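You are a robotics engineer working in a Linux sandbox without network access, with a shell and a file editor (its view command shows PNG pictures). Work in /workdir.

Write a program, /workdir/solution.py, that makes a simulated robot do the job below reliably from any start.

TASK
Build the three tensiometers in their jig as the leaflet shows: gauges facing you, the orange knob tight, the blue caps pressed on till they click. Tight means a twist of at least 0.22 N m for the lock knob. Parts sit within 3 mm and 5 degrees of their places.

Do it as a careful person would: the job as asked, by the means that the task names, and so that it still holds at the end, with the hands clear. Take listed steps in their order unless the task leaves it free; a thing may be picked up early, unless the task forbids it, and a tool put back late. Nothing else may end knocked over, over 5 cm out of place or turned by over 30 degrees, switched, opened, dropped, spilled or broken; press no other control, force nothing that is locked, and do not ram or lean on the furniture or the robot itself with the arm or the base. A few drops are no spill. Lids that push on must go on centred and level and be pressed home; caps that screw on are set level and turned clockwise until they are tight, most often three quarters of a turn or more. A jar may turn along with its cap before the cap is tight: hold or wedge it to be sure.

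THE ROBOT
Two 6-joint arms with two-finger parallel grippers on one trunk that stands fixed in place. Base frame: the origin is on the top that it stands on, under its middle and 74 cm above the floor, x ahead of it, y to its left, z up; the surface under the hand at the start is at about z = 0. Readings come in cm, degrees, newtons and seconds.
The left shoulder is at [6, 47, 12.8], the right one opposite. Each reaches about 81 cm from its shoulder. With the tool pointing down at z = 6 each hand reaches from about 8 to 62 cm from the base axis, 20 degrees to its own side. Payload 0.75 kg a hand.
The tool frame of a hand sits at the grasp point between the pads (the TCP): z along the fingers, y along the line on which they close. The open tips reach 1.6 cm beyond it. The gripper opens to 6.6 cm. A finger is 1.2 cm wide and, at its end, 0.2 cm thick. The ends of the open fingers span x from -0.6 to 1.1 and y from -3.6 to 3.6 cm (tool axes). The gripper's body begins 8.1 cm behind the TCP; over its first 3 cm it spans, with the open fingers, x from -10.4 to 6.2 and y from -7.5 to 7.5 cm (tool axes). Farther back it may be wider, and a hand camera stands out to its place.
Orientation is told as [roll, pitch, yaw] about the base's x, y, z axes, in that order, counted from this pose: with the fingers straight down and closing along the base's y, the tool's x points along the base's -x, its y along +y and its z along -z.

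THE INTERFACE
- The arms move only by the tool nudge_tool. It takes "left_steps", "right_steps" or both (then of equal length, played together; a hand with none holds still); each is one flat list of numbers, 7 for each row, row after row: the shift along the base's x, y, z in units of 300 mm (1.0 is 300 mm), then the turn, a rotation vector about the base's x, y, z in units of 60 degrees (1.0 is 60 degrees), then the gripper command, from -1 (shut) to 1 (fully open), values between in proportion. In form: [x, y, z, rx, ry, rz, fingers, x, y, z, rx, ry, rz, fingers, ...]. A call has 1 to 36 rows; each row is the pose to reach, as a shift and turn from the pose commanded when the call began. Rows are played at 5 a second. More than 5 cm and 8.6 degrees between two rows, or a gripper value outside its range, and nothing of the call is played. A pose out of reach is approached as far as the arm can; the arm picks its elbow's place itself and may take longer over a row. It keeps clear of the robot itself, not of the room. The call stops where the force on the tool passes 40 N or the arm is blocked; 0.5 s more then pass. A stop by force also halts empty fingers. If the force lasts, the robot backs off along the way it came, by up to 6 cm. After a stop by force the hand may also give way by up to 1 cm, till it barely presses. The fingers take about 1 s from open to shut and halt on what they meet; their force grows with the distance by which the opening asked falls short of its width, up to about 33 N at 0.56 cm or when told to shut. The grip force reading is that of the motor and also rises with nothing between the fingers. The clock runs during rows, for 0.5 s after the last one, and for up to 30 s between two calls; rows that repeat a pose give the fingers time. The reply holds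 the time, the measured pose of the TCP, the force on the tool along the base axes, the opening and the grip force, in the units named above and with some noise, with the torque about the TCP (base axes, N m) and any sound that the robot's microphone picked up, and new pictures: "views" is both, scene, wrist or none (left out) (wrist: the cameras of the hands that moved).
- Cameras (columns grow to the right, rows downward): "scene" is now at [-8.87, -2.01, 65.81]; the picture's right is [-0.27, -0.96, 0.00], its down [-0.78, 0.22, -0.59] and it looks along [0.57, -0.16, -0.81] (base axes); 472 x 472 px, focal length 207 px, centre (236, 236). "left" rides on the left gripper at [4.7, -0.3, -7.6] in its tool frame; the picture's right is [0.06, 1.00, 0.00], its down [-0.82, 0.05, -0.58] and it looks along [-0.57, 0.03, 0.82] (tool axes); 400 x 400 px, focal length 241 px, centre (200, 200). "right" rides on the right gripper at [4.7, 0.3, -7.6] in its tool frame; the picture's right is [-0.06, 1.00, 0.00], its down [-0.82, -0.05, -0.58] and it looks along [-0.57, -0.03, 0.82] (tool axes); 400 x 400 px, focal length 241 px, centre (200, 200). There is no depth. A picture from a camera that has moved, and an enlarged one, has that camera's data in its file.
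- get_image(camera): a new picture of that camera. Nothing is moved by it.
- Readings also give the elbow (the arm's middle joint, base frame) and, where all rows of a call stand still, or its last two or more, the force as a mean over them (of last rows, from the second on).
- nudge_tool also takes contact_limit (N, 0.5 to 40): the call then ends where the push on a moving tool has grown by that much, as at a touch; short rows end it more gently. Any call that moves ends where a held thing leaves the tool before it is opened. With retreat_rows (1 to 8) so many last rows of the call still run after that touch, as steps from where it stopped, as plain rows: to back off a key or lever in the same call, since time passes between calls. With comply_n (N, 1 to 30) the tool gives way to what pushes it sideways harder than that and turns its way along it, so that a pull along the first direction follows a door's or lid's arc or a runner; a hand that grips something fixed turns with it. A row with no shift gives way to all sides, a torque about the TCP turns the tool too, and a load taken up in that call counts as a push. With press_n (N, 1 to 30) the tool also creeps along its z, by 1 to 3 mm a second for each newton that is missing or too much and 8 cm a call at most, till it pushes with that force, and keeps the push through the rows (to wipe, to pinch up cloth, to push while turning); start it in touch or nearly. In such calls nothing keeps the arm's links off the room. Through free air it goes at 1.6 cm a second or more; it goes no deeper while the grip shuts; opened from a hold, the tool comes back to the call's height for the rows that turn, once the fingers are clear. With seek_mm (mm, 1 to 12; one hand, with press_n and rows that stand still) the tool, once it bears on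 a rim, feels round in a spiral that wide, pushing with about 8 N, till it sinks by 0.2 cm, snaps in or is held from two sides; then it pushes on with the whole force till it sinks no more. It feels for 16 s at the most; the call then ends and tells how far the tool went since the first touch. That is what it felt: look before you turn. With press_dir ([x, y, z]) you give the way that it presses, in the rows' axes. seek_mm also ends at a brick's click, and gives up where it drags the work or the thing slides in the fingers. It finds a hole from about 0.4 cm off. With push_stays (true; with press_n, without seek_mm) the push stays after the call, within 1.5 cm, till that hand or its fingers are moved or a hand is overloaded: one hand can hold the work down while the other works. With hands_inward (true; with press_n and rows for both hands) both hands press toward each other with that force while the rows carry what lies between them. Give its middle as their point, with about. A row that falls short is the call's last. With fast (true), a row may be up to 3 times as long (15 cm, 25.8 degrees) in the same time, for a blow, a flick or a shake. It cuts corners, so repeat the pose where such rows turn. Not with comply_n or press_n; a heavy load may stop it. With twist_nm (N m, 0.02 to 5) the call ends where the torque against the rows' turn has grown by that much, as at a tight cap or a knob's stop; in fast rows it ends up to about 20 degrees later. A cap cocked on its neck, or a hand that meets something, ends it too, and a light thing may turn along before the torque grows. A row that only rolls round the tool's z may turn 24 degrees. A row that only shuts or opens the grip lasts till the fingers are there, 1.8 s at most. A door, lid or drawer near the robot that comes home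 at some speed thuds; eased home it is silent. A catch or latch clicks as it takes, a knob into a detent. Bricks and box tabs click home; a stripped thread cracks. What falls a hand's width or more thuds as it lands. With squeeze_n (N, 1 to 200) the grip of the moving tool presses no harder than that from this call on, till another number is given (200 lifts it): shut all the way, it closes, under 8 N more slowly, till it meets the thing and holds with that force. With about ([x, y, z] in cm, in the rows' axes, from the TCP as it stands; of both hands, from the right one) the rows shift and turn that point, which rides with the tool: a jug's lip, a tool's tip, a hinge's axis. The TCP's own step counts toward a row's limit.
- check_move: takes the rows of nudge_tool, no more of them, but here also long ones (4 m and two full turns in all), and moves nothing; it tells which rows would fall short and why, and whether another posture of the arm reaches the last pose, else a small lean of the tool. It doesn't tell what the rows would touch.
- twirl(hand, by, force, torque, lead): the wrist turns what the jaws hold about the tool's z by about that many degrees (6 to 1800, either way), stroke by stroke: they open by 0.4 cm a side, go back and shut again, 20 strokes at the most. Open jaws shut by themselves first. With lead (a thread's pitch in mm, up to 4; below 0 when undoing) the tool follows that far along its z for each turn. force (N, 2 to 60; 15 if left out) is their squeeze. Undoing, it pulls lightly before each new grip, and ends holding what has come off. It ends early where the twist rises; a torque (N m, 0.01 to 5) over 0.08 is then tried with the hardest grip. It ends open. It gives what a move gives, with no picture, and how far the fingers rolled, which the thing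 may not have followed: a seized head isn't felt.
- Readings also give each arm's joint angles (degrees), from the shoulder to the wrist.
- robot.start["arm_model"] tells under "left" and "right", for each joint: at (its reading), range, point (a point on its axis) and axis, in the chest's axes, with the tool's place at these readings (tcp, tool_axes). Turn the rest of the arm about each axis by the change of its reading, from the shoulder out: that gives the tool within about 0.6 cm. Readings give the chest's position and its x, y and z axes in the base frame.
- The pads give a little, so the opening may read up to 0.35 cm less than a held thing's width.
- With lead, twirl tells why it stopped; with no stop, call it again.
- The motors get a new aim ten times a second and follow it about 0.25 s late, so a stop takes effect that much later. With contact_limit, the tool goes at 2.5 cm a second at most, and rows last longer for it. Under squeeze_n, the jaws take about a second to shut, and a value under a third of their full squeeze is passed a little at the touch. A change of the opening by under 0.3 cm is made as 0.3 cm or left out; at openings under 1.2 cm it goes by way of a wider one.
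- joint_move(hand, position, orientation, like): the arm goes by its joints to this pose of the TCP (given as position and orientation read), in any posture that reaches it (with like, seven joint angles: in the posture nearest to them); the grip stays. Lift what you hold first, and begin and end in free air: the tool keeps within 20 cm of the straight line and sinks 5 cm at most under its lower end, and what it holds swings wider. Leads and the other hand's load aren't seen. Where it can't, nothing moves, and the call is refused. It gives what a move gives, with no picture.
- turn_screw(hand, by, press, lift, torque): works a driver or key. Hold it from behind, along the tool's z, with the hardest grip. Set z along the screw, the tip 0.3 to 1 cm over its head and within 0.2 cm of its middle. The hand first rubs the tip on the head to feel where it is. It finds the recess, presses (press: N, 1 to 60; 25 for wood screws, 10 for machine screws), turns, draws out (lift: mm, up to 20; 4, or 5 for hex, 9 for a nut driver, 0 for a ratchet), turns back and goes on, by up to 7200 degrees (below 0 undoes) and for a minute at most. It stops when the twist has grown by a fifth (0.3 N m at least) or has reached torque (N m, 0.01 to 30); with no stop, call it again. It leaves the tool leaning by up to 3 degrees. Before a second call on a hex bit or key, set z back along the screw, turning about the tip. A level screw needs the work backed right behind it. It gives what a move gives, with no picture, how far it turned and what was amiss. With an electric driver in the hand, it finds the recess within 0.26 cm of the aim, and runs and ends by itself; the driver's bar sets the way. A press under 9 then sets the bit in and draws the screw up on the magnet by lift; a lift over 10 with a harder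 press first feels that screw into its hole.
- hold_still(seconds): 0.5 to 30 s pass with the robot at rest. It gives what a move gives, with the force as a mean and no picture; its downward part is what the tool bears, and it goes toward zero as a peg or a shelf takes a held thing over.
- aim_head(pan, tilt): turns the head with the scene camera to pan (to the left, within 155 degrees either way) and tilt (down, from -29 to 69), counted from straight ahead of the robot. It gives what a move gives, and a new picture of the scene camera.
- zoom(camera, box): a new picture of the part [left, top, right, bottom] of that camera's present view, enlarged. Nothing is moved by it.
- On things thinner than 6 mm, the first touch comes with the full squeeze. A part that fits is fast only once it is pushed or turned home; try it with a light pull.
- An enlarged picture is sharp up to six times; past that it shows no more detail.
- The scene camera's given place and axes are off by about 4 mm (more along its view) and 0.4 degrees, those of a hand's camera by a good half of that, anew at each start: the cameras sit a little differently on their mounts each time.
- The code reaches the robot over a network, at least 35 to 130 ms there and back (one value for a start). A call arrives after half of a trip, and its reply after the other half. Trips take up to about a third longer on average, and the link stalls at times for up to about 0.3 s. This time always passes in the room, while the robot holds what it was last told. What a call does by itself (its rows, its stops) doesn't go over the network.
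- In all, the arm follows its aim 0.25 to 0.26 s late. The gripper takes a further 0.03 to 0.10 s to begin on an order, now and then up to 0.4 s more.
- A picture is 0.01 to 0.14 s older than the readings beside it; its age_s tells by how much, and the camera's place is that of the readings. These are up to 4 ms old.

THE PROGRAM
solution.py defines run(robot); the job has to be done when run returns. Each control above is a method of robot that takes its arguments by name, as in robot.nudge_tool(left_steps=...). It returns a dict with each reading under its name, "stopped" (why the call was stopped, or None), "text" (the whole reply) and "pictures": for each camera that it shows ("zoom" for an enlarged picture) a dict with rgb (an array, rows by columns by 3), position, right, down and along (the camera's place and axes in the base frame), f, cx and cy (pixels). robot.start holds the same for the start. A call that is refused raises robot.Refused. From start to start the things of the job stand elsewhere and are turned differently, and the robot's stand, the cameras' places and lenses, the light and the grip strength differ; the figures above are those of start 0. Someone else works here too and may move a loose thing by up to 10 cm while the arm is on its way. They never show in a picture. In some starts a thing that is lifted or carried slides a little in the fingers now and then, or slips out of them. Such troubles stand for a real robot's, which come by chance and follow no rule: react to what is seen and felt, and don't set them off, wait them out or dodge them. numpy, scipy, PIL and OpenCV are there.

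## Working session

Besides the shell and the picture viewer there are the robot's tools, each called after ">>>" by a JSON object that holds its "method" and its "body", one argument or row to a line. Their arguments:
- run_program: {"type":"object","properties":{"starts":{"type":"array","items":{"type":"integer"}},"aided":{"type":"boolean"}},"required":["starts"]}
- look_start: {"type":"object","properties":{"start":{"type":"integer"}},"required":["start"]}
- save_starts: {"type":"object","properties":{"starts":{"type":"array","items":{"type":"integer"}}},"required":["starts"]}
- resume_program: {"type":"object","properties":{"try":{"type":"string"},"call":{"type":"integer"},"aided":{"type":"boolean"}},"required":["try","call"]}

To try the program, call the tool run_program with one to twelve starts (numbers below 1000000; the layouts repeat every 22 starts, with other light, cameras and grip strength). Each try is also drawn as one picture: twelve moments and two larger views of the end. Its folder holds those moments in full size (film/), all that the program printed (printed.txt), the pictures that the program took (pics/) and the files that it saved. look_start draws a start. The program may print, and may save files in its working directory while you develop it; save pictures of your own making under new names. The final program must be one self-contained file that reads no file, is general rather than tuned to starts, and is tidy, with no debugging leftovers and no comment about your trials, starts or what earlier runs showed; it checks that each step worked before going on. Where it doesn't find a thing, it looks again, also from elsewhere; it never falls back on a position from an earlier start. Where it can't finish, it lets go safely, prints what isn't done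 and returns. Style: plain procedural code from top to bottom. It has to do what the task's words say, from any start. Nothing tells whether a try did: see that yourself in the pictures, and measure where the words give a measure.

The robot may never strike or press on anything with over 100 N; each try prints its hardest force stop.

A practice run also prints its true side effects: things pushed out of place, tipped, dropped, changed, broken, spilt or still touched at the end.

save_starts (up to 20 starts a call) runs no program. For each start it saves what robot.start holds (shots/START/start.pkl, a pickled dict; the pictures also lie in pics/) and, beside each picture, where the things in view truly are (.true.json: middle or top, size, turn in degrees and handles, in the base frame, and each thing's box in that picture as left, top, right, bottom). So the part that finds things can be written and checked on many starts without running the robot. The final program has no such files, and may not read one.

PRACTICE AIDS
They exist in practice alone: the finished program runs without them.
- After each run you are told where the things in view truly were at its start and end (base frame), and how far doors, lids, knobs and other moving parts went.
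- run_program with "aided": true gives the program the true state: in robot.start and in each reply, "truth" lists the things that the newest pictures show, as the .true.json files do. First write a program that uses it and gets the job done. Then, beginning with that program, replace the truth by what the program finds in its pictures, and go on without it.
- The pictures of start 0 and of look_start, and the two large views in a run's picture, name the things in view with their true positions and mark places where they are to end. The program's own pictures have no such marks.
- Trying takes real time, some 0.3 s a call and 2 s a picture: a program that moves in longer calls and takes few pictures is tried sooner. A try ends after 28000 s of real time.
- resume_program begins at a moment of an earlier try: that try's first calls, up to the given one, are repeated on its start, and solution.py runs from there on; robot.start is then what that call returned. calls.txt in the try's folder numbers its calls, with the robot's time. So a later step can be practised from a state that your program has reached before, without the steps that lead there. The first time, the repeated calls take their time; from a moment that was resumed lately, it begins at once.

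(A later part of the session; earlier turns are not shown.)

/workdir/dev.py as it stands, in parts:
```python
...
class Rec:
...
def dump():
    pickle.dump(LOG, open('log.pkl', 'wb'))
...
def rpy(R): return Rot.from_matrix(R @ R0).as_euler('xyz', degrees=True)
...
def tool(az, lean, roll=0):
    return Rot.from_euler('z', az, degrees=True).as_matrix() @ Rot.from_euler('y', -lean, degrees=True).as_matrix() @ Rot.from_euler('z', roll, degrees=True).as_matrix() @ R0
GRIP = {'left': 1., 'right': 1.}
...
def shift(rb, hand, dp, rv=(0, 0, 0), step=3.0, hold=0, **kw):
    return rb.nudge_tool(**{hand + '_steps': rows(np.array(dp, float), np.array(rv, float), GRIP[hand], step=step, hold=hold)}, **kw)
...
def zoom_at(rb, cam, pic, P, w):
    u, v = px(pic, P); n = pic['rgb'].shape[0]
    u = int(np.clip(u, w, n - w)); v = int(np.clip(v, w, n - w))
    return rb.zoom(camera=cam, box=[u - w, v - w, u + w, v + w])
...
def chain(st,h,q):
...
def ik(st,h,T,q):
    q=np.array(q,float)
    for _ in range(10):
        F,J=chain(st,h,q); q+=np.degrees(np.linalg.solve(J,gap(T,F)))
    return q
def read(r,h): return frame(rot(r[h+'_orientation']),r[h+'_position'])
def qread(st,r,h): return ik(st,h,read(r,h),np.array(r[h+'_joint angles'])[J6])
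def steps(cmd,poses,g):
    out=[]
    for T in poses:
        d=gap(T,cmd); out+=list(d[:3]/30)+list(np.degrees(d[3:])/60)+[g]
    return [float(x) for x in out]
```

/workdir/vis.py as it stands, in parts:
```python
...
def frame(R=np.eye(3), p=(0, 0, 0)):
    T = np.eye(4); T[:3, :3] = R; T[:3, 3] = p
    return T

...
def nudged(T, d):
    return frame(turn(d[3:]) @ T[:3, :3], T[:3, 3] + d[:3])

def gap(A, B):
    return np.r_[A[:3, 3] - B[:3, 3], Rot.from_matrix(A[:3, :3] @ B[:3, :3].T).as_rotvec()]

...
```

>>> {"method": "run_program", "body": {
  "starts": [0,1,2,3]
}}

```text
start 0: the program crashed; ended at 33 s after 19 calls; force stops 0; side effects: none; picture: runs/005_start0/film.png
truly, at the start (base frame, cm): porous tip middle [26.5, 24.9, 4.9], turned 153.0 degrees; tensiometer shaft middle [31.2, 15.6, 5.4], turned 153.0 degrees; gauge head middle [40.6, -36.9, 4.4], turned -96.0 degrees; porous tip middle [23.7, 19.4, 4.9], turned 153.0 degrees; tensiometer shaft middle [28.4, 10.0, 6.4], turned 153.0 degrees; gauge head middle [38.3, -43.1, 4.4], turned -119.0 degrees; porous tip middle [20.9, 13.8, 4.9], turned 153.0 degrees; tensiometer shaft middle [34.0, 21.1, 7.4], turned 153.0 degrees; gauge head middle [35.9, -49.9, 4.4], turned -104.0 degrees; steady bar middle [15.5, -15.7, 0.6], turned -93.0 degrees; filler cap middle [20.2, -33.6, 0.9], turned -180.0 degrees; filler cap middle [24.8, -36.2, 0.9], turned -167.0 degrees; filler cap middle [24.2, -44.7, 0.9], turned -178.0 degrees; lock knob middle [22.4, -54.6, 1.1], turned 167.0 degrees; shaft board middle [27.4, 17.5, 1.8], turned -117.0 degrees; gauge board middle [38.1, -43.2, 1.5], turned -110.0 degrees
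truly, at the end (base frame, cm): porous tip middle [26.5, 24.9, 4.9], turned 153.0 degrees; tensiometer shaft middle [31.2, 15.6, 5.4], turned 153.0 degrees; gauge head middle [40.6, -36.9, 4.4], turned -96.0 degrees; porous tip middle [23.7, 19.4, 4.9], turned 153.0 degrees; tensiometer shaft middle [28.4, 10.0, 6.4], turned 153.0 degrees; gauge head middle [38.3, -43.1, 4.4], turned -119.0 degrees; porous tip middle [20.9, 13.8, 4.9], turned 153.0 degrees; tensiometer shaft middle [34.0, 21.1, 7.4], turned 153.0 degrees; gauge head middle [35.9, -49.9, 4.4], turned -104.0 degrees; steady bar middle [15.5, -15.7, 0.6], turned -93.0 degrees; filler cap middle [20.2, -33.6, 0.9], turned -180.0 degrees; filler cap middle [24.8, -36.2, 0.9], turned -167.0 degrees; filler cap middle [24.2, -44.7, 0.9], turned -178.0 degrees; lock knob middle [22.4, -54.6, 1.1], turned 167.0 degrees; gauge board middle [38.1, -43.2, 1.5], turned -110.0 degrees; shaft board middle [27.4, 17.5, 1.8], turned -117.0 degrees
  0.06  0.01  0.   -0.06  0.39] cmd-q [ 0.42 -0.32 -0.65 -0.12  0.33  0.38] err [ 0.13 -0.19 -0.54] 
  hold moved [ 0.02  0.    0.01  0.   -0.02  0.02] cmd-q [ 0.39 -0.32 -0.66 -0.12  0.35  0.35] err [ 0.12 -0.18 -0.55] 
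mv  moved [-0.5   0.01 -0.05  1.93  1.94 -2.18] cmd-q [-0.46 -1.02 -0.31  0.33  0.15 -0.35] err [-0.08  0.17 -0.79] 
  dither1 2.0 moved [-0.5  -0.13  0.19  0.25  0.2  -0.2 ] cmd-q [ 0.04 -0.88 -0.5   0.08 -0.05 -0.15] err [ 0.   -0.09 -0.8 ] 
mv  moved [ 0.59  1.78  0.06  0.07 -0.33  2.36] cmd-q [ 0.33 -0.16 -0.78  0.26  0.19  0.23] err [ 0.11 -0.35 -0.5 ] 
  dither2 1.3 moved [ 0.23  0.44 -0.19  0.31  0.08  0.22] cmd-q [ 0.1  -0.61 -0.59 -0.05  0.11  0.01] err [-0.03 -0.12 -0.68] 
mv  moved [-1.45 -1.95 -1.76 -2.22 -0.58 -0.17] cmd-q [-0.36 -1.46 -0.93  0.19 -0.17 -0.03] err [-0.21 -0.   -1.43] 
  hold moved [-0.05 -0.04 -0.04  0.07 -0.03  0.04] cmd-q [-0.31 -1.41 -0.89  0.12 -0.14 -0.07] err [-0.19  0.01 -1.38] 
  dither1 2.0 moved [-0.21 -0.57 -0.42  0.22 -0.19 -0.22] cmd-q [-0.1  -0.84 -0.47 -0.1   0.05  0.15] err [-0.07  0.07 -0.79] 
mv  moved [ 0.37  1.79 -0.11  2.1   0.73 -1.57] cmd-q [ 0.38 -0.06 -0.79  0.01  0.13 -0.35] err [ 0.05 -0.33 -0.45] 
  dither2 1.3 moved [ 0.39  0.57 -0.23  0.08  0.05 -0.21] cmd-q [-0.02 -0.63 -0.56 -0.07  0.08 -0.14] err [-0.08 -0.04 -0.7 ] 
mv  moved [-0.03  0.02  2.52 -2.99  1.04  1.66] cmd-q [ 0.26 -0.61 -0.24 -0.01  0.    0.29] err [ 0.11 -0.11 -0.49] 
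Traceback (most recent call last):
  File "solution.py", line 29, in run
    play([nudged(cmd, gap(chain(st, h, qc + A * amp * (-1) ** i * (1 - i / n))[0], F)) for i in range(n) for _ in range(per)] + [cmd], '  dither%d %.1f' % (per, amp))
    ~~~~^^^^^^^^^^^^^^^^^^^^^^^^^^^^^^^^^^^^^^^^^^^^^^^^^^^^^^^^^^^^^^^^^^^^^^^^^^^^^^^^^^^^^^^^^^^^^^^^^^^^^^^^^^^^^^^^^^^^^^^^^^^^^^^^^^^^^^^^^^^^^^^^^^^^^^^^^^^^^^
  File "solution.py", line 15, in play
    r = rb.nudge_tool(right_steps=steps(cmd, poses, 1.)); cmd = poses[-1]
  File "/workdir/dev.py", line 13, in f
    r = getattr(s.robot, name)(**kw)
Refused: row 2 steps farther than a row can; nothing moved

start 1: the program crashed; ended at 33 s after 19 calls; force stops 0; side effects: none; picture: runs/005_start1/film.png
truly, at the start (base frame, cm): porous tip middle [21.8, 26.9, 4.9], turned 179.0 degrees; tensiometer shaft middle [30.1, 20.5, 5.4], turned 179.0 degrees; gauge head middle [40.7, -36.1, 4.4], turned -105.0 degrees; porous tip middle [21.7, 20.7, 4.9], turned 179.0 degrees; tensiometer shaft middle [30.0, 14.3, 6.4], turned 179.0 degrees; gauge head middle [37.5, -41.8, 4.4], turned -128.0 degrees; porous tip middle [21.6, 14.5, 4.9], turned 179.0 degrees; tensiometer shaft middle [30.2, 26.7, 7.4], turned 179.0 degrees; gauge head middle [34.0, -48.2, 4.4], turned -113.0 degrees; steady bar middle [16.3, -13.2, 0.6], turned -77.0 degrees; filler cap middle [16.7, -33.4, 0.9], turned -177.0 degrees; filler cap middle [21.7, -32.2, 0.9], turned -163.0 degrees; filler cap middle [21.1, -42.7, 0.9], turned 176.0 degrees; lock knob middle [18.9, -49.6, 1.1], turned 161.0 degrees; shaft board middle [25.9, 20.6, 1.8], turned -91.0 degrees; gauge board middle [37.3, -41.9, 1.5], turned -119.0 degrees
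truly, at the end (base frame, cm): porous tip middle [21.8, 26.9, 4.9], turned 179.0 degrees; tensiometer shaft middle [30.1, 20.5, 5.4], turned 179.0 degrees; gauge head middle [40.7, -36.1, 4.4], turned -105.0 degrees; porous tip middle [21.7, 20.7, 4.9], turned 179.0 degrees; tensiometer shaft middle [30.0, 14.3, 6.4], turned 179.0 degrees; gauge head middle [37.5, -41.8, 4.4], turned -128.0 degrees; porous tip middle [21.6, 14.5, 4.9], turned 179.0 degrees; tensiometer shaft middle [30.2, 26.7, 7.4], turned 179.0 degrees; gauge head middle [34.0, -48.2, 4.4], turned -113.0 degrees; steady bar middle [16.3, -13.2, 0.6], turned -77.0 degrees; filler cap middle [16.7, -33.4, 0.9], turned -177.0 degrees; filler cap middle [21.7, -32.2, 0.9], turned -163.0 degrees; filler cap middle [21.1, -42.7, 0.9], turned 176.0 degrees; lock knob middle [18.9, -49.6, 1.1], turned 161.0 degrees; gauge board middle [37.3, -41.9, 1.5], turned -119.0 degrees; shaft board middle [25.9, 20.6, 1.8], turned -91.0 degrees
  0.08 -0.1   0.22  0.08  0.23] cmd-q [ 0.41 -0.47 -0.52  0.1   0.01  0.56] err [ 0.16 -0.27 -0.57] 
  hold moved [ 0.02  0.    0.01  0.   -0.02  0.02] cmd-q [ 0.38 -0.48 -0.53  0.1   0.02  0.54] err [ 0.15 -0.26 -0.58] 
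mv  moved [-0.66 -0.07  0.13  2.32  1.75 -1.85] cmd-q [-0.31 -1.09 -0.37  0.16  0.01 -0.5 ] err [-0.09  0.1  -0.86] 
  dither1 2.0 moved [-0.2  -0.21  0.13  0.16 -0.06 -0.5 ] cmd-q [-0.11 -0.88 -0.5   0.01  0.06  0.01] err [-0.07  0.01 -0.8 ] 
mv  moved [ 0.55  1.76 -0.02  0.09 -0.15  2.42] cmd-q [ 0.22 -0.14 -0.71  0.17  0.12  0.32] err [ 0.03 -0.29 -0.45] 
  dither2 1.3 moved [ 0.06  0.75 -0.27  0.08  0.22  0.15] cmd-q [ 0.15 -0.9  -0.44  0.08 -0.1   0.17] err [ 0.05 -0.15 -0.78] 
mv  moved [-1.43 -2.34 -1.7  -1.77 -0.57  0.04] cmd-q [-0.32 -1.37 -0.83 -0.12 -0.39 -0.08] err [-0.31  0.01 -1.32] 
  hold moved [-0.   -0.03 -0.06 -0.02 -0.01 -0.  ] cmd-q [-0.32 -1.34 -0.77 -0.1  -0.38 -0.08] err [-0.29  0.02 -1.27] 
  dither1 2.0 moved [-0.3  -0.76 -0.08 -0.05 -0.59  0.1 ] cmd-q [-0.02 -0.57 -0.69 -0.05  0.21 -0.17] err [-0.06 -0.03 -0.74] 
mv  moved [ 0.47  2.06 -0.06  2.08  0.71 -1.87] cmd-q [ 0.35 -0.07 -1.06  0.08  0.3  -0.37] err [ 0.03 -0.37 -0.6 ] 
  dither2 1.3 moved [ 0.38  0.71 -0.21  0.04  0.22 -0.22] cmd-q [-0.03 -0.77 -0.85  0.04  0.08 -0.15] err [-0.11 -0.13 -0.94] 
mv  moved [-0.05 -0.03  2.12 -2.62  0.97  1.24] cmd-q [ 0.27 -0.7  -0.13 -0.27  0.07  0.7 ] err [ 0.09  0.01 -0.5 ] 
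Traceback (most recent call last):
  File "solution.py", line 29, in run
    play([nudged(cmd, gap(chain(st, h, qc + A * amp * (-1) ** i * (1 - i / n))[0], F)) for i in range(n) for _ in range(per)] + [cmd], '  dither%d %.1f' % (per, amp))
    ~~~~^^^^^^^^^^^^^^^^^^^^^^^^^^^^^^^^^^^^^^^^^^^^^^^^^^^^^^^^^^^^^^^^^^^^^^^^^^^^^^^^^^^^^^^^^^^^^^^^^^^^^^^^^^^^^^^^^^^^^^^^^^^^^^^^^^^^^^^^^^^^^^^^^^^^^^^^^^^^^^
  File "solution.py", line 15, in play
    r = rb.nudge_tool(right_steps=steps(cmd, poses, 1.)); cmd = poses[-1]
  File "/workdir/dev.py", line 13, in f
    r = getattr(s.robot, name)(**kw)
Refused: row 2 steps farther than a row can; nothing moved

start 2: the program crashed; ended at 33 s after 19 calls; force stops 0; side effects: none; picture: runs/005_start2/film.png
truly, at the start (base frame, cm): porous tip middle [20.3, 25.6, 4.9], turned -177.0 degrees; tensiometer shaft middle [29.0, 19.8, 5.4], turned -177.0 degrees; gauge head middle [40.5, -38.6, 4.4], turned -83.0 degrees; porous tip middle [20.6, 19.4, 4.9], turned -177.0 degrees; tensiometer shaft middle [29.3, 13.6, 6.4], turned -177.0 degrees; gauge head middle [39.6, -45.2, 4.4], turned -106.0 degrees; porous tip middle [20.9, 13.2, 4.9], turned -177.0 degrees; tensiometer shaft middle [28.7, 26.0, 7.4], turned -177.0 degrees; gauge head middle [38.7, -52.4, 4.4], turned -91.0 degrees; steady bar middle [21.0, -10.5, 0.6], turned -96.0 degrees; filler cap middle [22.4, -32.2, 0.9], turned 163.0 degrees; filler cap middle [31.0, -36.2, 0.9], turned 160.0 degrees; filler cap middle [19.8, -40.5, 0.9], turned 162.0 degrees; lock knob middle [24.0, -49.9, 1.1], turned 153.0 degrees; shaft board middle [24.8, 19.6, 1.8], turned -87.0 degrees; gauge board middle [39.4, -45.3, 1.5], turned -97.0 degrees
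truly, at the end (base frame, cm): porous tip middle [20.3, 25.6, 4.9], turned -177.0 degrees; tensiometer shaft middle [29.0, 19.8, 5.4], turned -177.0 degrees; gauge head middle [40.5, -38.6, 4.4], turned -83.0 degrees; porous tip middle [20.6, 19.4, 4.9], turned -177.0 degrees; tensiometer shaft middle [29.3, 13.6, 6.4], turned -177.0 degrees; gauge head middle [39.6, -45.2, 4.4], turned -106.0 degrees; porous tip middle [20.9, 13.2, 4.9], turned -177.0 degrees; tensiometer shaft middle [28.7, 26.0, 7.4], turned -177.0 degrees; gauge head middle [38.7, -52.4, 4.4], turned -91.0 degrees; steady bar middle [21.0, -10.5, 0.6], turned -96.0 degrees; filler cap middle [22.4, -32.2, 0.9], turned 163.0 degrees; filler cap middle [31.0, -36.2, 0.9], turned 160.0 degrees; filler cap middle [19.8, -40.5, 0.9], turned 162.0 degrees; lock knob middle [24.0, -49.9, 1.1], turned 153.0 degrees; shaft board middle [24.8, 19.6, 1.8], turned -87.0 degrees; gauge board middle [39.4, -45.3, 1.5], turned -97.0 degrees
  0.01 -0.06  0.    0.07  0.36] cmd-q [ 0.4  -0.37 -0.74  0.    0.14  0.26] err [ 0.1  -0.29 -0.62] 
  hold moved [ 0.01  0.02 -0.02  0.    0.    0.01] cmd-q [ 0.4  -0.38 -0.72  0.    0.14  0.25] err [ 0.1  -0.28 -0.62] 
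mv  moved [-0.71  0.09 -0.09  2.42  1.9  -2.4 ] cmd-q [-0.25 -1.15 -0.33 -0.04 -0.03 -0.23] err [-0.11  0.13 -0.88] 
  dither1 2.0 moved [-0.4  -0.61  0.6  -0.11  0.03 -0.2 ] cmd-q [ 0.16 -0.54 -0.93  0.06 -0.06 -0.03] err [-0.08 -0.3  -0.81] 
mv  moved [ 0.83  2.19 -0.13  0.09 -0.14  2.6 ] cmd-q [ 0.19 -0.23 -1.03  0.22 -0.    0.1 ] err [-0.06 -0.42 -0.66] 
  dither2 1.3 moved [ 0.15  0.19  0.06  0.24 -0.21  0.24] cmd-q [ 0.04 -0.42 -1.09 -0.01  0.2  -0.14] err [-0.16 -0.26 -0.81] 
mv  moved [-1.58 -2.13 -2.19 -1.72 -0.4  -0.2 ] cmd-q [-0.29 -1.09 -1.   -0.27 -0.26 -0.14] err [-0.37 -0.02 -1.23] 
  hold moved [-0.07 -0.03 -0.06  0.07 -0.03 -0.07] cmd-q [-0.22 -1.05 -0.94 -0.34 -0.23 -0.07] err [-0.34 -0.01 -1.18] 
  dither1 2.0 moved [-0.37 -0.15 -0.38 -0.38 -0.2  -0.26] cmd-q [ 0.15 -0.9  -0.56  0.04 -0.03  0.19] err [ 0.06 -0.1  -0.88] 
mv  moved [ 0.7   1.91 -0.07  1.92  0.7  -1.54] cmd-q [ 0.29 -0.25 -0.92  0.33  0.07 -0.33] err [ 0.07 -0.4  -0.64] 
  dither2 1.3 moved [ 0.12  0.71 -0.39  0.29  0.14 -0.28] cmd-q [ 0.16 -0.95 -0.53  0.04 -0.06 -0.06] err [ 0.05 -0.13 -0.89] 
mv  moved [ 0.05  0.03  2.59 -2.72  0.78  1.53] cmd-q [ 0.36 -0.94 -0.27 -0.16  0.11  0.5 ] err [ 0.16 -0.06 -0.72] 
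Traceback (most recent call last):
  File "solution.py", line 29, in run
    play([nudged(cmd, gap(chain(st, h, qc + A * amp * (-1) ** i * (1 - i / n))[0], F)) for i in range(n) for _ in range(per)] + [cmd], '  dither%d %.1f' % (per, amp))
    ~~~~^^^^^^^^^^^^^^^^^^^^^^^^^^^^^^^^^^^^^^^^^^^^^^^^^^^^^^^^^^^^^^^^^^^^^^^^^^^^^^^^^^^^^^^^^^^^^^^^^^^^^^^^^^^^^^^^^^^^^^^^^^^^^^^^^^^^^^^^^^^^^^^^^^^^^^^^^^^^^^
  File "solution.py", line 15, in play
    r = rb.nudge_tool(right_steps=steps(cmd, poses, 1.)); cmd = poses[-1]
  File "/workdir/dev.py", line 13, in f
    r = getattr(s.robot, name)(**kw)
Refused: row 2 steps farther than a row can; nothing moved

start 3: the program crashed; ended at 34 s after 19 calls; force stops 0; side effects: none; picture: runs/005_start3/film.png
truly, at the start (base frame, cm): porous tip middle [14.6, 24.0, 4.9], turned -171.0 degrees; tensiometer shaft middle [23.9, 19.2, 5.4], turned -171.0 degrees; gauge head middle [41.0, -35.3, 4.4], turned -95.0 degrees; porous tip middle [15.6, 17.9, 4.9], turned -171.0 degrees; tensiometer shaft middle [24.8, 13.0, 6.4], turned -171.0 degrees; gauge head middle [38.9, -41.5, 4.4], turned -118.0 degrees; porous tip middle [16.5, 11.8, 4.9], turned -171.0 degrees; tensiometer shaft middle [22.9, 25.3, 7.4], turned -171.0 degrees; gauge head middle [36.6, -48.4, 4.4], turned -103.0 degrees; steady bar middle [16.4, -15.6, 0.6], turned -89.0 degrees; filler cap middle [27.3, -33.3, 0.9], turned -150.0 degrees; filler cap middle [19.0, -35.2, 0.9], turned 175.0 degrees; filler cap middle [25.4, -40.5, 0.9], turned 170.0 degrees; lock knob middle [25.8, -49.4, 1.1], turned -168.0 degrees; shaft board middle [19.7, 18.5, 1.8], turned -81.0 degrees; gauge board middle [38.6, -41.6, 1.5], turned -109.0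 degrees
truly, at the end (base frame, cm): porous tip middle [14.6, 24.0, 4.9], turned -171.0 degrees; tensiometer shaft middle [23.9, 19.2, 5.4], turned -171.0 degrees; gauge head middle [41.0, -35.3, 4.4], turned -95.0 degrees; porous tip middle [15.6, 17.9, 4.9], turned -171.0 degrees; tensiometer shaft middle [24.8, 13.0, 6.4], turned -171.0 degrees; gauge head middle [38.9, -41.5, 4.4], turned -118.0 degrees; porous tip middle [16.5, 11.8, 4.9], turned -171.0 degrees; tensiometer shaft middle [22.9, 25.3, 7.4], turned -171.0 degrees; gauge head middle [36.6, -48.4, 4.4], turned -103.0 degrees; steady bar middle [16.4, -15.6, 0.6], turned -89.0 degrees; filler cap middle [27.3, -33.3, 0.9], turned -150.0 degrees; filler cap middle [19.0, -35.2, 0.9], turned 175.0 degrees; filler cap middle [25.4, -40.5, 0.9], turned 170.0 degrees; lock knob middle [25.8, -49.4, 1.1], turned -168.0 degrees; gauge board middle [38.6, -41.6, 1.5], turned -109.0 degrees; shaft board middle [19.7, 18.5, 1.8], turned -81.0 degrees
  0.19  0.03  0.   -0.22  0.24] cmd-q [ 0.35 -0.26 -0.7   0.15  0.17  0.6 ] err [ 0.12 -0.29 -0.53] 
  hold moved [ 0.    0.    0.02 -0.   -0.02  0.  ] cmd-q [ 0.35 -0.26 -0.72  0.15  0.19  0.6 ] err [ 0.12 -0.29 -0.54] 
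mv  moved [-0.85 -0.06  0.03  2.47  1.61 -2.15] cmd-q [-0.15 -0.89 -0.45  0.06  0.31 -0.14] err [-0.01  0.1  -0.78] 
  dither1 2.0 moved [-0.26 -0.05  0.05  0.07  0.4  -0.26] cmd-q [ 0.11 -0.84 -0.5  -0.01 -0.08  0.12] err [ 0.   -0.11 -0.77] 
mv  moved [ 0.48  1.95 -0.06  0.26 -0.02  2.35] cmd-q [ 0.5  -0.29 -0.66 -0.01 -0.15  0.5 ] err [ 0.09 -0.4  -0.51] 
  dither2 1.3 moved [ 0.4   0.42  0.28 -0.03 -0.48  0.29] cmd-q [ 0.1  -0.71 -0.94  0.02  0.33  0.22] err [-0.04 -0.17 -0.92] 
mv  moved [-1.56 -2.35 -1.72 -1.86 -0.92  0.03] cmd-q [-0.26 -1.16 -1.31 -0.1   0.39 -0.02] err [-0.23  0.03 -1.44] 
  hold moved [-0.02  0.02 -0.12  0.    0.1  -0.03] cmd-q [-0.23 -1.18 -1.19 -0.1   0.29  0.01] err [-0.21  0.03 -1.39] 
  dither1 2.0 moved [-0.19 -0.54 -0.55 -0.14  0.5  -0.09] cmd-q [-0.04 -0.64 -0.64  0.04 -0.21  0.1 ] err [-0.12 -0.13 -0.76] 
mv  moved [ 0.6   2.21 -0.1   2.11  0.39 -1.65] cmd-q [ 0.2  -0.28 -0.98  0.14  0.21 -0.32] err [-0.01 -0.3  -0.69] 
  dither2 1.3 moved [ 0.21  0.62 -0.53  0.07  0.31 -0.38] cmd-q [-0.01 -0.9  -0.44  0.07 -0.11  0.06] err [-0.03 -0.06 -0.81] 
mv  moved [-0.03 -0.01  2.44 -2.52  0.92  1.75] cmd-q [ 0.26 -0.84 -0.04 -0.34 -0.08  0.4 ] err [ 0.07  0.02 -0.54] 
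Traceback (most recent call last):
  File "solution.py", line 29, in run
    play([nudged(cmd, gap(chain(st, h, qc + A * amp * (-1) ** i * (1 - i / n))[0], F)) for i in range(n) for _ in range(per)] + [cmd], '  dither%d %.1f' % (per, amp))
    ~~~~^^^^^^^^^^^^^^^^^^^^^^^^^^^^^^^^^^^^^^^^^^^^^^^^^^^^^^^^^^^^^^^^^^^^^^^^^^^^^^^^^^^^^^^^^^^^^^^^^^^^^^^^^^^^^^^^^^^^^^^^^^^^^^^^^^^^^^^^^^^^^^^^^^^^^^^^^^^^^^
  File "solution.py", line 15, in play
    r = rb.nudge_tool(right_steps=steps(cmd, poses, 1.)); cmd = poses[-1]
  File "/workdir/dev.py", line 13, in f
    r = getattr(s.robot, name)(**kw)
Refused: row 2 steps farther than a row can; nothing moved
```

```bash
cd /workdir; grep -h -E 'begin|end' $(ls -d runs/* | tail -4 | sed 's|$|/printed.txt|'); cat $(ls -d runs/* | tail -4 | head -1)/printed.txt | cut -c1-150
```

```text
begin 1798264307.5924919
begin 1798264309.2092674
begin 1798264308.3334706
begin 1798264308.770913
begin 1798264307.5924919
mv  moved [-0.85 -0.05  0.85  1.21 -0.76 -1.09] cmd-q [-0.34 -0.69  0.02  0.22 -0.19 -0.27] err [-0.09  0.11 -0.43] 
  hold moved [-0.02 -0.03  0.07 -0.   -0.04 -0.02] cmd-q [-0.32 -0.66 -0.06  0.22 -0.15 -0.25] err [-0.09  0.09 -0.45] 
mv  moved [ 0.06 -1.53  0.18 -0.1   0.74  1.38] cmd-q [ 0.43 -1.16 -0.4  -0.17  0.42  0.21] err [ 0.29  0.02 -0.93] 
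mv  moved [ 1.33 -0.03  0.66 -2.25 -1.43  0.11] cmd-q [ 0.5  -0.74 -0.17 -0.36  0.13  0.28] err [ 0.21 -0.04 -0.56] 
mv  moved [ 0.39  0.06  0.01  0.   -0.06  0.39] cmd-q [ 0.42 -0.32 -0.65 -0.12  0.33  0.38] err [ 0.13 -0.19 -0.54] 
  hold moved [ 0.02  0.    0.01  0.   -0.02  0.02] cmd-q [ 0.39 -0.32 -0.66 -0.12  0.35  0.35] err [ 0.12 -0.18 -0.55] 
mv  moved [-0.5   0.01 -0.05  1.93  1.94 -2.18] cmd-q [-0.46 -1.02 -0.31  0.33  0.15 -0.35] err [-0.08  0.17 -0.79] 
  dither1 2.0 moved [-0.5  -0.13  0.19  0.25  0.2  -0.2 ] cmd-q [ 0.04 -0.88 -0.5   0.08 -0.05 -0.15] err [ 0.   -0.09 -0.8 ] 
mv  moved [ 0.59  1.78  0.06  0.07 -0.33  2.36] cmd-q [ 0.33 -0.16 -0.78  0.26  0.19  0.23] err [ 0.11 -0.35 -0.5 ] 
  dither2 1.3 moved [ 0.23  0.44 -0.19  0.31  0.08  0.22] cmd-q [ 0.1  -0.61 -0.59 -0.05  0.11  0.01] err [-0.03 -0.12 -0.68] 
mv  moved [-1.45 -1.95 -1.76 -2.22 -0.58 -0.17] cmd-q [-0.36 -1.46 -0.93  0.19 -0.17 -0.03] err [-0.21 -0.   -1.43] 
  hold moved [-0.05 -0.04 -0.04  0.07 -0.03  0.04] cmd-q [-0.31 -1.41 -0.89  0.12 -0.14 -0.07] err [-0.19  0.01 -1.38] 
  dither1 2.0 moved [-0.21 -0.57 -0.42  0.22 -0.19 -0.22] cmd-q [-0.1  -0.84 -0.47 -0.1   0.05  0.15] err [-0.07  0.07 -0.79] 
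mv  moved [ 0.37  1.79 -0.11  2.1   0.73 -1.57] cmd-q [ 0.38 -0.06 -0.79  0.01  0.13 -0.35] err [ 0.05 -0.33 -0.45] 
  dither2 1.3 moved [ 0.39  0.57 -0.23  0.08  0.05 -0.21] cmd-q [-0.02 -0.63 -0.56 -0.07  0.08 -0.14] err [-0.08 -0.04 -0.7 ] 
mv  moved [-0.03  0.02  2.52 -2.99  1.04  1.66] cmd-q [ 0.26 -0.61 -0.24 -0.01  0.    0.29] err [ 0.11 -0.11 -0.49] 
Traceback (most recent call last):
  File "solution.py", line 29, in run
    play([nudged(cmd, gap(chain(st, h, qc + A * amp * (-1) ** i * (1 - i / n))[0], F)) for i in range(n) for _ in range(per)] + [cmd], '  dither%d %.1
    ~~~~^^^^^^^^^^^^^^^^^^^^^^^^^^^^^^^^^^^^^^^^^^^^^^^^^^^^^^^^^^^^^^^^^^^^^^^^^^^^^^^^^^^^^^^^^^^^^^^^^^^^^^^^^^^^^^^^^^^^^^^^^^^^^^^^^^^^^^^^^^^^^^
  File "solution.py", line 15, in play
    r = rb.nudge_tool(right_steps=steps(cmd, poses, 1.)); cmd = poses[-1]
  File "/workdir/dev.py", line 13, in f
    r = getattr(s.robot, name)(**kw)
Refused: row 2 steps farther than a row can; nothing moved
```

```bash
cd /workdir; cat > solution.py <<'EOF'
import sys; sys.path.insert(0, '/workdir')
from dev import *
np.set_printoptions(precision=2,suppress=True,linewidth=180)
def run(robot):
    rb = Rec(robot); st = robot.start; t0 = time.time(); out = open('out.txt', 'w')
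    rng = np.random.default_rng(1)
    DB = np.array([.33, .45, .42, .2, .2, .38])
    try:
        rb.joint_move(hand='left', position=[25, 40, 28], orientation=[0, 0, 0])
        h = 'right'
        for base in [frame(tool(40, 0), [28, -18, 22]), frame(tool(68, 45), [30, 15, 24])]:
            rb.joint_move(hand=h, position=list(base[:3, 3]), orientation=list(rpy(base[:3, :3])))
            cmd = base; q = qread(st, rb.last, h); centre = np.array([0, -.7, -.6, 0, 0, 0.])
            T = base
            for k in range(12):
                T = nudged(base, np.r_[rng.normal(0, 1.5, 3), rng.normal(0, .02, 3)]) if k % 3 == 0 else nudged(T, np.r_[rng.normal(0, .15, 2), -.8 * (k % 3 == 1), rng.normal(0, .003, 3)])
                qt = ik(st, h, T, q)
                for it in range(6):
                    qc = ik(st, h, cmd, q); e = qt - q; off = qc - q
                    s = np.sign(e) * (np.abs(e) > .03)
                    want = np.where(s != 0, qt + s * np.maximum(s * (centre + s * DB * .8), np.minimum(s * off, s * centre + DB * 1.6)), q + centre + np.clip(off - centre, -DB * .7, DB * .7))
                    new = nudged(cmd, gap(chain(st, h, want)[0], chain(st, h, qc)[0])); d = gap(new, cmd)
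                    n = int(np.ceil(np.linalg.norm(d[:3]) / 1.5))
                    r = rb.nudge_tool(right_steps=steps(cmd, [nudged(cmd, d * (i + 1) / n) for i in range(n)] + [new], 1.)); cmd = new
                    q1 = qread(st, r, h); mv = q1 - q; q = q1; off = want - q
                    centre = np.where(np.abs(mv) > .08, centre + .4 * (off - np.sign(mv) * DB - centre), centre)
                    err = gap(read(r, h), T)
                    print(k, it, 'need', e, 'moved', mv, 'off', off, 'err', err[:3], '%.2f' % np.linalg.norm(err[:3]), 'SHORT' if 'out of reach' in r['text'] else '', file=out)
                    if np.linalg.norm(err[:3]) < .05: break
    finally:
        out.close(); dump()
EOF
```

```text
(no output)
```

>>> {"method": "run_program", "body": {
  "starts": [1]
}}

```text
start 1: the program ran to its end; ended at 124 s after 122 calls; force stops 0; side effects: none; picture: runs/006_start1/film.png
truly, at the start (base frame, cm): porous tip middle [21.8, 26.9, 4.9], turned 179.0 degrees; tensiometer shaft middle [30.1, 20.5, 5.4], turned 179.0 degrees; gauge head middle [40.7, -36.1, 4.4], turned -105.0 degrees; porous tip middle [21.7, 20.7, 4.9], turned 179.0 degrees; tensiometer shaft middle [30.0, 14.3, 6.4], turned 179.0 degrees; gauge head middle [37.5, -41.8, 4.4], turned -128.0 degrees; porous tip middle [21.6, 14.5, 4.9], turned 179.0 degrees; tensiometer shaft middle [30.2, 26.7, 7.4], turned 179.0 degrees; gauge head middle [34.0, -48.2, 4.4], turned -113.0 degrees; steady bar middle [16.3, -13.2, 0.6], turned -77.0 degrees; filler cap middle [16.7, -33.4, 0.9], turned -177.0 degrees; filler cap middle [21.7, -32.2, 0.9], turned -163.0 degrees; filler cap middle [21.1, -42.7, 0.9], turned 176.0 degrees; lock knob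 middle [18.9, -49.6, 1.1], turned 161.0 degrees; shaft board middle [25.9, 20.6, 1.8], turned -91.0 degrees; gauge board middle [37.3, -41.9, 1.5], turned -119.0 degrees
truly, at the end (base frame, cm): porous tip middle [21.8, 26.9, 4.9], turned 179.0 degrees; tensiometer shaft middle [30.1, 20.5, 5.4], turned 179.0 degrees; porous tip middle [21.7, 20.7, 4.9], turned 179.0 degrees; tensiometer shaft middle [30.0, 14.3, 6.4], turned 179.0 degrees; porous tip middle [21.6, 14.5, 4.9], turned 179.0 degrees; tensiometer shaft middle [30.2, 26.7, 7.4], turned 179.0 degrees; steady bar middle [16.3, -13.2, 0.6], turned -77.0 degrees; filler cap middle [16.7, -33.4, 0.9], turned -177.0 degrees; filler cap middle [21.7, -32.2, 0.9], turned -163.0 degrees; filler cap middle [21.1, -42.7, 0.9], turned 176.0 degrees; lock knob middle [18.9, -49.6, 1.1], turned 161.0 degrees; shaft board middle [25.9, 20.6, 1.8], turned -91.0 degrees
```

```bash
cd /workdir; F=$(ls -d runs/* | tail -1)/out.txt; awk '{if($2==0)printf "\n%s:",$1; printf " %s",$NF}' $F; echo; sed -n '5,24p' $F | sed 's/  */ /g'; tail -22 $F | sed 's/  */ /g'
```

```text
0: 0.16 0.10 0.09 0.23 0.10 0.21
1: 0.05
2: 0.08 0.13 0.04
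3: 0.21 0.07 0.14 0.06 0.12 0.09
4: 0.23 0.23 0.11 0.20 0.13 0.09
5: 0.07 0.06 0.06 0.14 0.06 0.03
6: 0.10 0.14 0.05
7: 0.23 0.12 0.18 0.07 0.13 0.16
8: 0.21 0.10 0.10 0.19 0.10 0.10
9: 0.12 0.16 0.04
10: 0.20 0.13 0.09 0.11 0.08 0.22
11: 0.06 0.07 0.07 0.11 0.06 0.08
0: 1.17 0.61 0.37 0.24 0.14 0.23
1: 0.24 0.32 0.37 0.22 0.09 0.14
2: 0.08 0.06 0.08 0.05
3: 0.08 0.05 0.13 0.56 0.45 0.36
4: 0.13 0.12 0.17 0.10 0.13 0.09
5: 0.10 0.17 0.28 0.11 0.27 0.12
6: 0.52 0.26 0.09 0.18 0.24 0.25
7: 0.03
8: 0.22 0.16 0.15 0.21 0.33 0.28
9: 0.11 0.27 0.15 0.38 0.92 0.17
10: 0.52 0.04
11: 0.64 0.14 0.75 0.30 0.39 0.48
0 4 need [-0.2 -0.01 -0.19 -0.11 0.48 -0.21] moved [-0.08 0.02 -0.28 -0.38 0.86 -0.1 ] off [-0.45 -1.02 -1.01 -0.02 -0.11 -0.43] err [-0.05 -0.08 0.03] 0.10 
0 5 need [-0.12 -0.03 0.09 0.26 -0.38 -0.11] moved [-0.37 0.02 0.07 0.34 -0.79 -0.35] off [-0.21 -1.02 -0.34 0.08 0.2 -0.19] err [ 0.2 0.05 -0.03] 0.21 
1 0 need [ 0.38 -0.01 1.5 0. -1.12 0.36] moved [ 0.41 -0.05 1.48 -0.04 -1.21 0.41] off [ 0.23 -0.95 -0.33 0.12 0.05 0.32] err [0.01 0.03 0.03] 0.05 
2 0 need [-0.19 -0.06 0.14 -0.05 0.04 -0.3 ] moved [-0.31 -0.01 -0.01 0.01 0.11 -0.31] off [-0.18 -1.1 -0.18 -0.27 0.26 -0.28] err [ 0.07 -0.01 0.04] 0.08 
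2 1 need [ 0.13 -0.05 0.15 -0.06 -0.08 0.01] moved [ 0.14 -0.03 0.14 -0.43 -0.21 0.04] off [ 0.29 -1.11 -0.16 0.1 0.1 -0.26] err [ 0.13 -0.03 -0.01] 0.13 
2 2 need [-0.01 -0.02 0.01 0.37 0.13 -0.02] moved [-0.05 0.05 -0.08 0.38 0.35 -0.05] off [ 0.29 -1.05 -0.29 0.25 0.14 -0.17] err [ 0. -0.04 0. ] 0.04 
3 0 need [-0.88 -4.06 6.69 -0.1 -4.36 0.05] moved [-0.76 -3.76 6.71 -0.23 -4.44 0.27] off [-0.38 -1.35 -0.03 0.04 0.01 0.13] err [ 0.01 0.07 -0.2 ] 0.21 
3 1 need [-0.12 -0.3 -0.02 0.13 0.08 -0.22] moved [-0.09 -0.42 0.08 0.15 0.09 -0.1 ] off [-0.42 -1.23 -0.17 0.28 0.28 -0.49] err [-0.06 -0.03 0.02] 0.07 
3 2 need [-0.03 0.12 -0.1 -0.02 -0.02 -0.12] moved [-0.18 0.16 -0.1 0.3 0.38 -0.19] off [-0.27 -0.46 -0.81 -0.05 -0.12 -0.41] err [-0.1 -0.09 -0.03] 0.14 
3 3 need [ 0.14 -0.04 -0. -0.33 -0.4 0.08] moved [ 0.1 -0.04 0.01 -0.4 -0.39 0.12] off [ 0.31 -1.19 -0.74 -0.11 -0.22 0.2 ] err [ 0.04 -0.04 -0.01] 0.06 
3 4 need [ 0.05 0. -0.01 0.08 -0.01 -0.04] moved [ 0.23 -0.05 0.02 0.05 -0.19 -0.07] off [ 0.12 -1.09 -0.75 0.2 0.01 -0.38] err [-0.06 0.1 0.01] 0.12 
3 5 need [-0.18 0.05 -0.04 0.02 0.18 0.03] moved [-0.1 -0.01 -0.02 0.12 0.11 -0.01] off [-0.43 -0.41 -0.79 0.04 0.29 0.24] err [-0.06 0.06 0.03] 0.09 
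4 0 need [ 0.12 0.74 0.7 -0.64 -1.15 0.32] moved [ 0.08 0.39 0.73 -0.83 -1.14 0.15] off [ 0.21 -0.06 -0.14 -0.03 -0.09 0.41] err [ 0.04 -0.1 0.2 ] 0.23 
4 1 need [ 0.04 0.35 -0.04 0.19 -0. 0.17] moved [0.01 0.59 0.08 0.38 0.06 0.48] off [ 0.24 -0.3 -0.94 0. -0.12 0.1 ] err [-0.06 -0. -0.22] 0.23 
4 2 need [ 0.03 -0.24 -0.12 -0.19 -0.06 -0.31] moved [ 0. -0.09 -0.2 -0.22 -0.18 -0.78] off [ 0.12 -1.23 -1.09 -0.19 0. 0.02] err [ 0.08 0.06 -0.06] 0.11 
4 3 need [ 0.03 -0.15 0.08 0.03 0.12 0.47] moved [-0.03 -0.21 -0.01 -0.22 0.58 0.38] off [ 0.16 -1.18 -0.35 0.05 -0.17 0.47] err [ 0.02 -0.18 0.08] 0.20 
4 4 need [ 0.06 0.06 0.08 0.25 -0.46 0.09] moved [ 0.03 -0.02 0.05 0.6 -0.58 0.29] off [ 0.19 -0.3 -0.32 -0.1 -0.11 0.28] err [-0.05 0.1 0.06] 0.13 
4 5 need [ 0.03 0.07 0.03 -0.35 0.12 -0.19] moved [ 0.01 0.02 -0.04 -0.35 0.3 -0.17] off [ 0.12 -0.25 -0.24 -0.23 -0.03 -0.32] err [-0.01 -0.04 0.07] 0.09 
5 0 need [-0.04 0.15 -0.05 0.31 0.03 0.07] moved [ 0. 0.05 -0.03 0.1 -0.04 0.4 ] off [-0.41 -0.15 -1.13 0.32 0.01 0.01] err [ 0.04 -0.02 0.05] 0.07 
5 1 need [-0.04 0.1 -0.02 0.21 0.07 -0.32] moved [-0.12 0.24 -0.08 0.38 0.16 -0.15] off [-0.34 -0.29 -0.98 0.15 -0.02 -0.61] err [-0. 0.02 -0.06] 0.06 
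6 5 need [-0.02 0.21 -0.06 -0.17 0.12 -0.15] moved [-0.01 0.11 -0.22 -0.31 0.11 -0.15] off [ 0.26 -0.93 -0.54 -0. -0.2 -0.48] err [0.03 0.01 0.25] 0.25 
7 0 need [ 0.05 0.1 1.78 0.05 -1.77 0.33] moved [ 0.01 -0.1 2.27 0.19 -2.26 0.32] off [ 0.32 -0.72 -0.42 0.1 -0.05 0.24] err [-0. -0.02 -0.02] 0.03 
8 0 need [ 0.39 0.66 -1.28 -0.58 0.8 0.45] moved [ 0.43 0.43 -0.49 -0.86 0.28 0.61] off [ 0.28 -0.47 -1.62 0.13 0.52 0.08] err [-0.01 -0.08 -0.2 ] 0.22 
8 1 need [-0.04 0.24 -0.79 0.28 0.53 -0.16] moved [-0.04 0.45 -0.96 0.5 0.6 -0.31] off [-0.27 -0.69 -1.28 0.08 0.28 -0.34] err [-0.04 0.07 -0.14] 0.16 
8 2 need [-0. -0.22 0.17 -0.22 -0.07 0.15] moved [-0.02 -0.02 0.02 -0.37 -0. 0.03] off [-0.22 -1.61 -0.33 0.02 -0.18 0.34] err [ 0.07 0.02 -0.13] 0.15 
8 3 need [ 0.02 -0.19 0.14 0.15 -0.07 0.12] moved [ 0.04 -0.06 0.29 0.36 -0.43 0.27] off [-0.26 -1.75 -0.47 0.05 0.18 0.18] err [-0.05 0.1 -0.18] 0.21 
8 4 need [-0.02 -0.14 -0.14 -0.22 0.36 -0.15] moved [-0.02 -0.01 0. -0.12 0.61 -0.21] off [-0.22 -1.88 -1.32 -0.24 0.09 -0.38] err [-0.05 -0.06 -0.32] 0.33 
8 5 need [ 0. -0.13 -0.14 -0.09 -0.25 0.06] moved [-0.03 -0.02 -0.73 -0.22 0.05 -0.09] off [-0.19 -1.88 -0.74 -0.12 -0.4 0.37] err [0.09 0.04 0.26] 0.28 
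9 0 need [ 0.33 4.74 -14.05 -0.42 10.02 0.55] moved [ 0.46 4.74 -14.12 -0.71 10.4 0.93] off [ 0.13 -0.71 -0.9 0.16 -0.16 0.18] err [-0.08 -0.06 -0.05] 0.11 
9 1 need [-0.12 -0.01 0.07 0.29 -0.38 -0.38] moved [-0.13 0.01 0.34 0.45 -0.26 -0.12] off [-0.34 -0.79 -0.51 0.16 -0.38 -0.49] err [-0.05 -0.05 -0.26] 0.27 
9 2 need [ 0.01 -0.02 -0.28 -0.16 -0.12 -0.26] moved [-0.01 0.12 -0.3 -0.22 -0.11 -0.1 ] off [-0.28 -0.91 -1.03 -0.02 -0.39 -0.66] err [ 0.05 0.01 -0.14] 0.15 
9 3 need [ 0.02 -0.13 0.02 0.06 -0.01 -0.16] moved [-0.02 0.06 -0.72 0.37 -0.05 -0.7 ] off [-0.26 -1.75 -0.25 -0.02 -0.25 -0.11] err [0.01 0.15 0.35] 0.38 
9 4 need [ 0.04 -0.19 0.74 -0.3 0.05 0.54] moved [ 0.01 -0.35 2.46 -0.49 -0.8 0.79] off [ 0.24 -1.6 -1.71 0.01 0.84 0.09] err [ 0.06 -0.09 -0.91] 0.92 
9 5 need [ 0.03 0.15 -1.72 0.19 0.84 -0.25] moved [ 0.02 0.02 -1.68 -0.08 1.26 0.09] off [ 0.16 -0.69 -1.76 0.5 0.22 -0.73] err [ 0.04 -0.16 0.03] 0.17 
10 0 need [ 0.35 -0.72 3.24 -0.6 -3.15 0.67] moved [ 0.35 -0.29 3.24 -0.65 -3.13 0.43] off [ 0.22 -1.97 -0.83 -0.04 0.03 0.04] err [ 0.04 0.06 -0.51] 0.52 
10 1 need [ 0. -0.43 0. 0.05 -0.02 0.23] moved [-0.02 -0.3 -0.27 0.3 0.26 -0.13] off [ 0.18 -2.11 -0.63 0.01 -0.19 0.4 ] err [-0.04 0.01 -0.02] 0.04 
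11 0 need [ 0.11 1.53 -2.79 -0.42 1.21 0.2 ] moved [ 0.02 0.97 -2.77 -0.75 1.53 0.52] off [ 0.28 -0.53 -1.17 0.16 -0.19 0.09] err [ 0.13 -0.25 0.58] 0.64 
11 1 need [ 0.09 0.57 -0.02 0.34 -0.33 -0.32] moved [ 0.04 1.23 -1.23 0.67 0.28 -0.42] off [ 0.33 -1.2 0.15 -0.03 -0.94 -0.29] err [ 0.02 0.14 -0.02] 0.14 
11 2 need [ 0.05 -0.66 1.2 -0.33 -0.6 0.11] moved [ 0.08 -0.16 1.62 -0.37 -1.35 0.04] off [ 0.3 -2.27 -0.26 -0.13 -0.13 0.35] err [ 0.04 0.21 -0.72] 0.75 
11 3 need [-0.03 -0.5 -0.42 0.04 0.75 0.06] moved [ 0.08 -0.68 -0.41 -0.08 0.5 0.29] off [-0.44 -2.09 -0.76 0.3 0.11 0.13] err [-0.09 0.06 0.28] 0.30 
11 4 need [-0.12 0.19 -0.01 0.12 0.25 -0.22] moved [-0.52 -0.1 0.14 0.67 0.53 -0.61] off [-0.2 -0.96 -0.82 -0.17 -0.19 -0.02] err [ 0.26 -0.25 0.15] 0.39 
11 5 need [ 0.41 0.29 -0.15 -0.54 -0.29 0.39] moved [ 0.18 -0.02 -0. -0.5 -0.86 0.29] off [ 0.34 -0.5 -1.21 -0.22 0.13 0.48] err [ 0.26 -0.03 0.4 ] 0.48 
```

```bash
cd /workdir; cat > solution.py <<'EOF'
import sys; sys.path.insert(0, '/workdir')
from dev import *
def run(robot):
    rb = Rec(robot); st = robot.start
    try:
        rb.joint_move(hand='left', position=[25, 40, 30], orientation=[0, 0, 0])
        rb.joint_move(hand='right', position=[38, -8, 26], orientation=list(rpy(tool(50, 15))))
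        for g in (1, .5, 0, -.33, -.7, -1, 0):
            GRIP['right'] = g
            shift(rb, 'right', [0, 0, 0], hold=3, views='wrist')
        r = rb.aim_head(pan=-10, tilt=35)
        for az, lean, roll in [(0, 0, 0), (90, 0, 0), (0, -35, 0), (0, -35, 90)]:
            rb.joint_move(hand='right', position=[30, -12, 30], orientation=list(rpy(tool(az, lean, roll))))
            zoom_at(rb, 'scene', r['pictures']['scene'], [32, -12, 38], 62)
        rb.joint_move(hand='right', position=[32, -12, 28], orientation=list(rpy(tool(0, 0))))
        rb.joint_move(hand='left', position=[32, 16, 35], orientation=list(rpy(tool(-90, 55))))
        for az in (0, 90, 45):
            rb.joint_move(hand='right', position=[32, -12, 28], orientation=list(rpy(tool(az, 0))))
            r = rb.get_image(camera='left')
            zoom_at(rb, 'left', r['pictures']['left'], [32, -12, 35], 85)
    finally:
        dump()
EOF
```

```text
(no output)
```

>>> {"method": "run_program", "body": {
  "starts": [1]
}}

```text
start 1: the program crashed; ended at 19 s after 15 calls; force stops 0; side effects: none; picture: runs/007_start1/film.png
truly, at the start (base frame, cm): porous tip middle [21.8, 26.9, 4.9], turned 179.0 degrees; tensiometer shaft middle [30.1, 20.5, 5.4], turned 179.0 degrees; gauge head middle [40.7, -36.1, 4.4], turned -105.0 degrees; porous tip middle [21.7, 20.7, 4.9], turned 179.0 degrees; tensiometer shaft middle [30.0, 14.3, 6.4], turned 179.0 degrees; gauge head middle [37.5, -41.8, 4.4], turned -128.0 degrees; porous tip middle [21.6, 14.5, 4.9], turned 179.0 degrees; tensiometer shaft middle [30.2, 26.7, 7.4], turned 179.0 degrees; gauge head middle [34.0, -48.2, 4.4], turned -113.0 degrees; steady bar middle [16.3, -13.2, 0.6], turned -77.0 degrees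; filler cap middle [16.7, -33.4, 0.9], turned -177.0 degrees; filler cap middle [21.7, -32.2, 0.9], turned -163.0 degrees; filler cap middle [21.1, -42.7, 0.9], turned 176.0 degrees; lock knob middle [18.9, -49.6, 1.1], turned 161.0 degrees; shaft board middle [25.9, 20.6, 1.8], turned -91.0 degrees; gauge board middle [37.3, -41.9, 1.5], turned -119.0 degrees
truly, at the end (base frame, cm): porous tip middle [21.8, 26.9, 4.9], turned 179.0 degrees; tensiometer shaft middle [30.1, 20.5, 5.4], turned 179.0 degrees; gauge head middle [40.7, -36.1, 4.4], turned -105.0 degrees; porous tip middle [21.7, 20.7, 4.9], turned 179.0 degrees; tensiometer shaft middle [30.0, 14.3, 6.4], turned 179.0 degrees; gauge head middle [37.5, -41.8, 4.4], turned -128.0 degrees; porous tip middle [21.6, 14.5, 4.9], turned 179.0 degrees; tensiometer shaft middle [30.2, 26.7, 7.4], turned 179.0 degrees; gauge head middle [34.0, -48.2, 4.4], turned -113.0 degrees; steady bar middle [16.3, -13.2, 0.6], turned -77.0 degrees; filler cap middle [16.7, -33.4, 0.9], turned -177.0 degrees; filler cap middle [21.7, -32.2, 0.9], turned -163.0 degrees; filler cap middle [21.1, -42.7, 0.9], turned 176.0 degrees; lock knob middle [18.9, -49.6, 1.1], turned 161.0 degrees; shaft board middle [25.9, 20.6, 1.8], turned -91.0 degrees; gauge board middle [37.3, -41.9, 1.5], turned -119.0 degrees
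Traceback (most recent call last):
  File "solution.py", line 13, in run
    rb.joint_move(hand='right', position=[30, -12, 30], orientation=list(rpy(tool(az, lean, roll))))
    ~~~~~~~~~~~~~^^^^^^^^^^^^^^^^^^^^^^^^^^^^^^^^^^^^^^^^^^^^^^^^^^^^^^^^^^^^^^^^^^^^^^^^^^^^^^^^^^^
  File "/workdir/dev.py", line 13, in f
    r = getattr(s.robot, name)(**kw)
Refused: it found no way there; nothing moved
```

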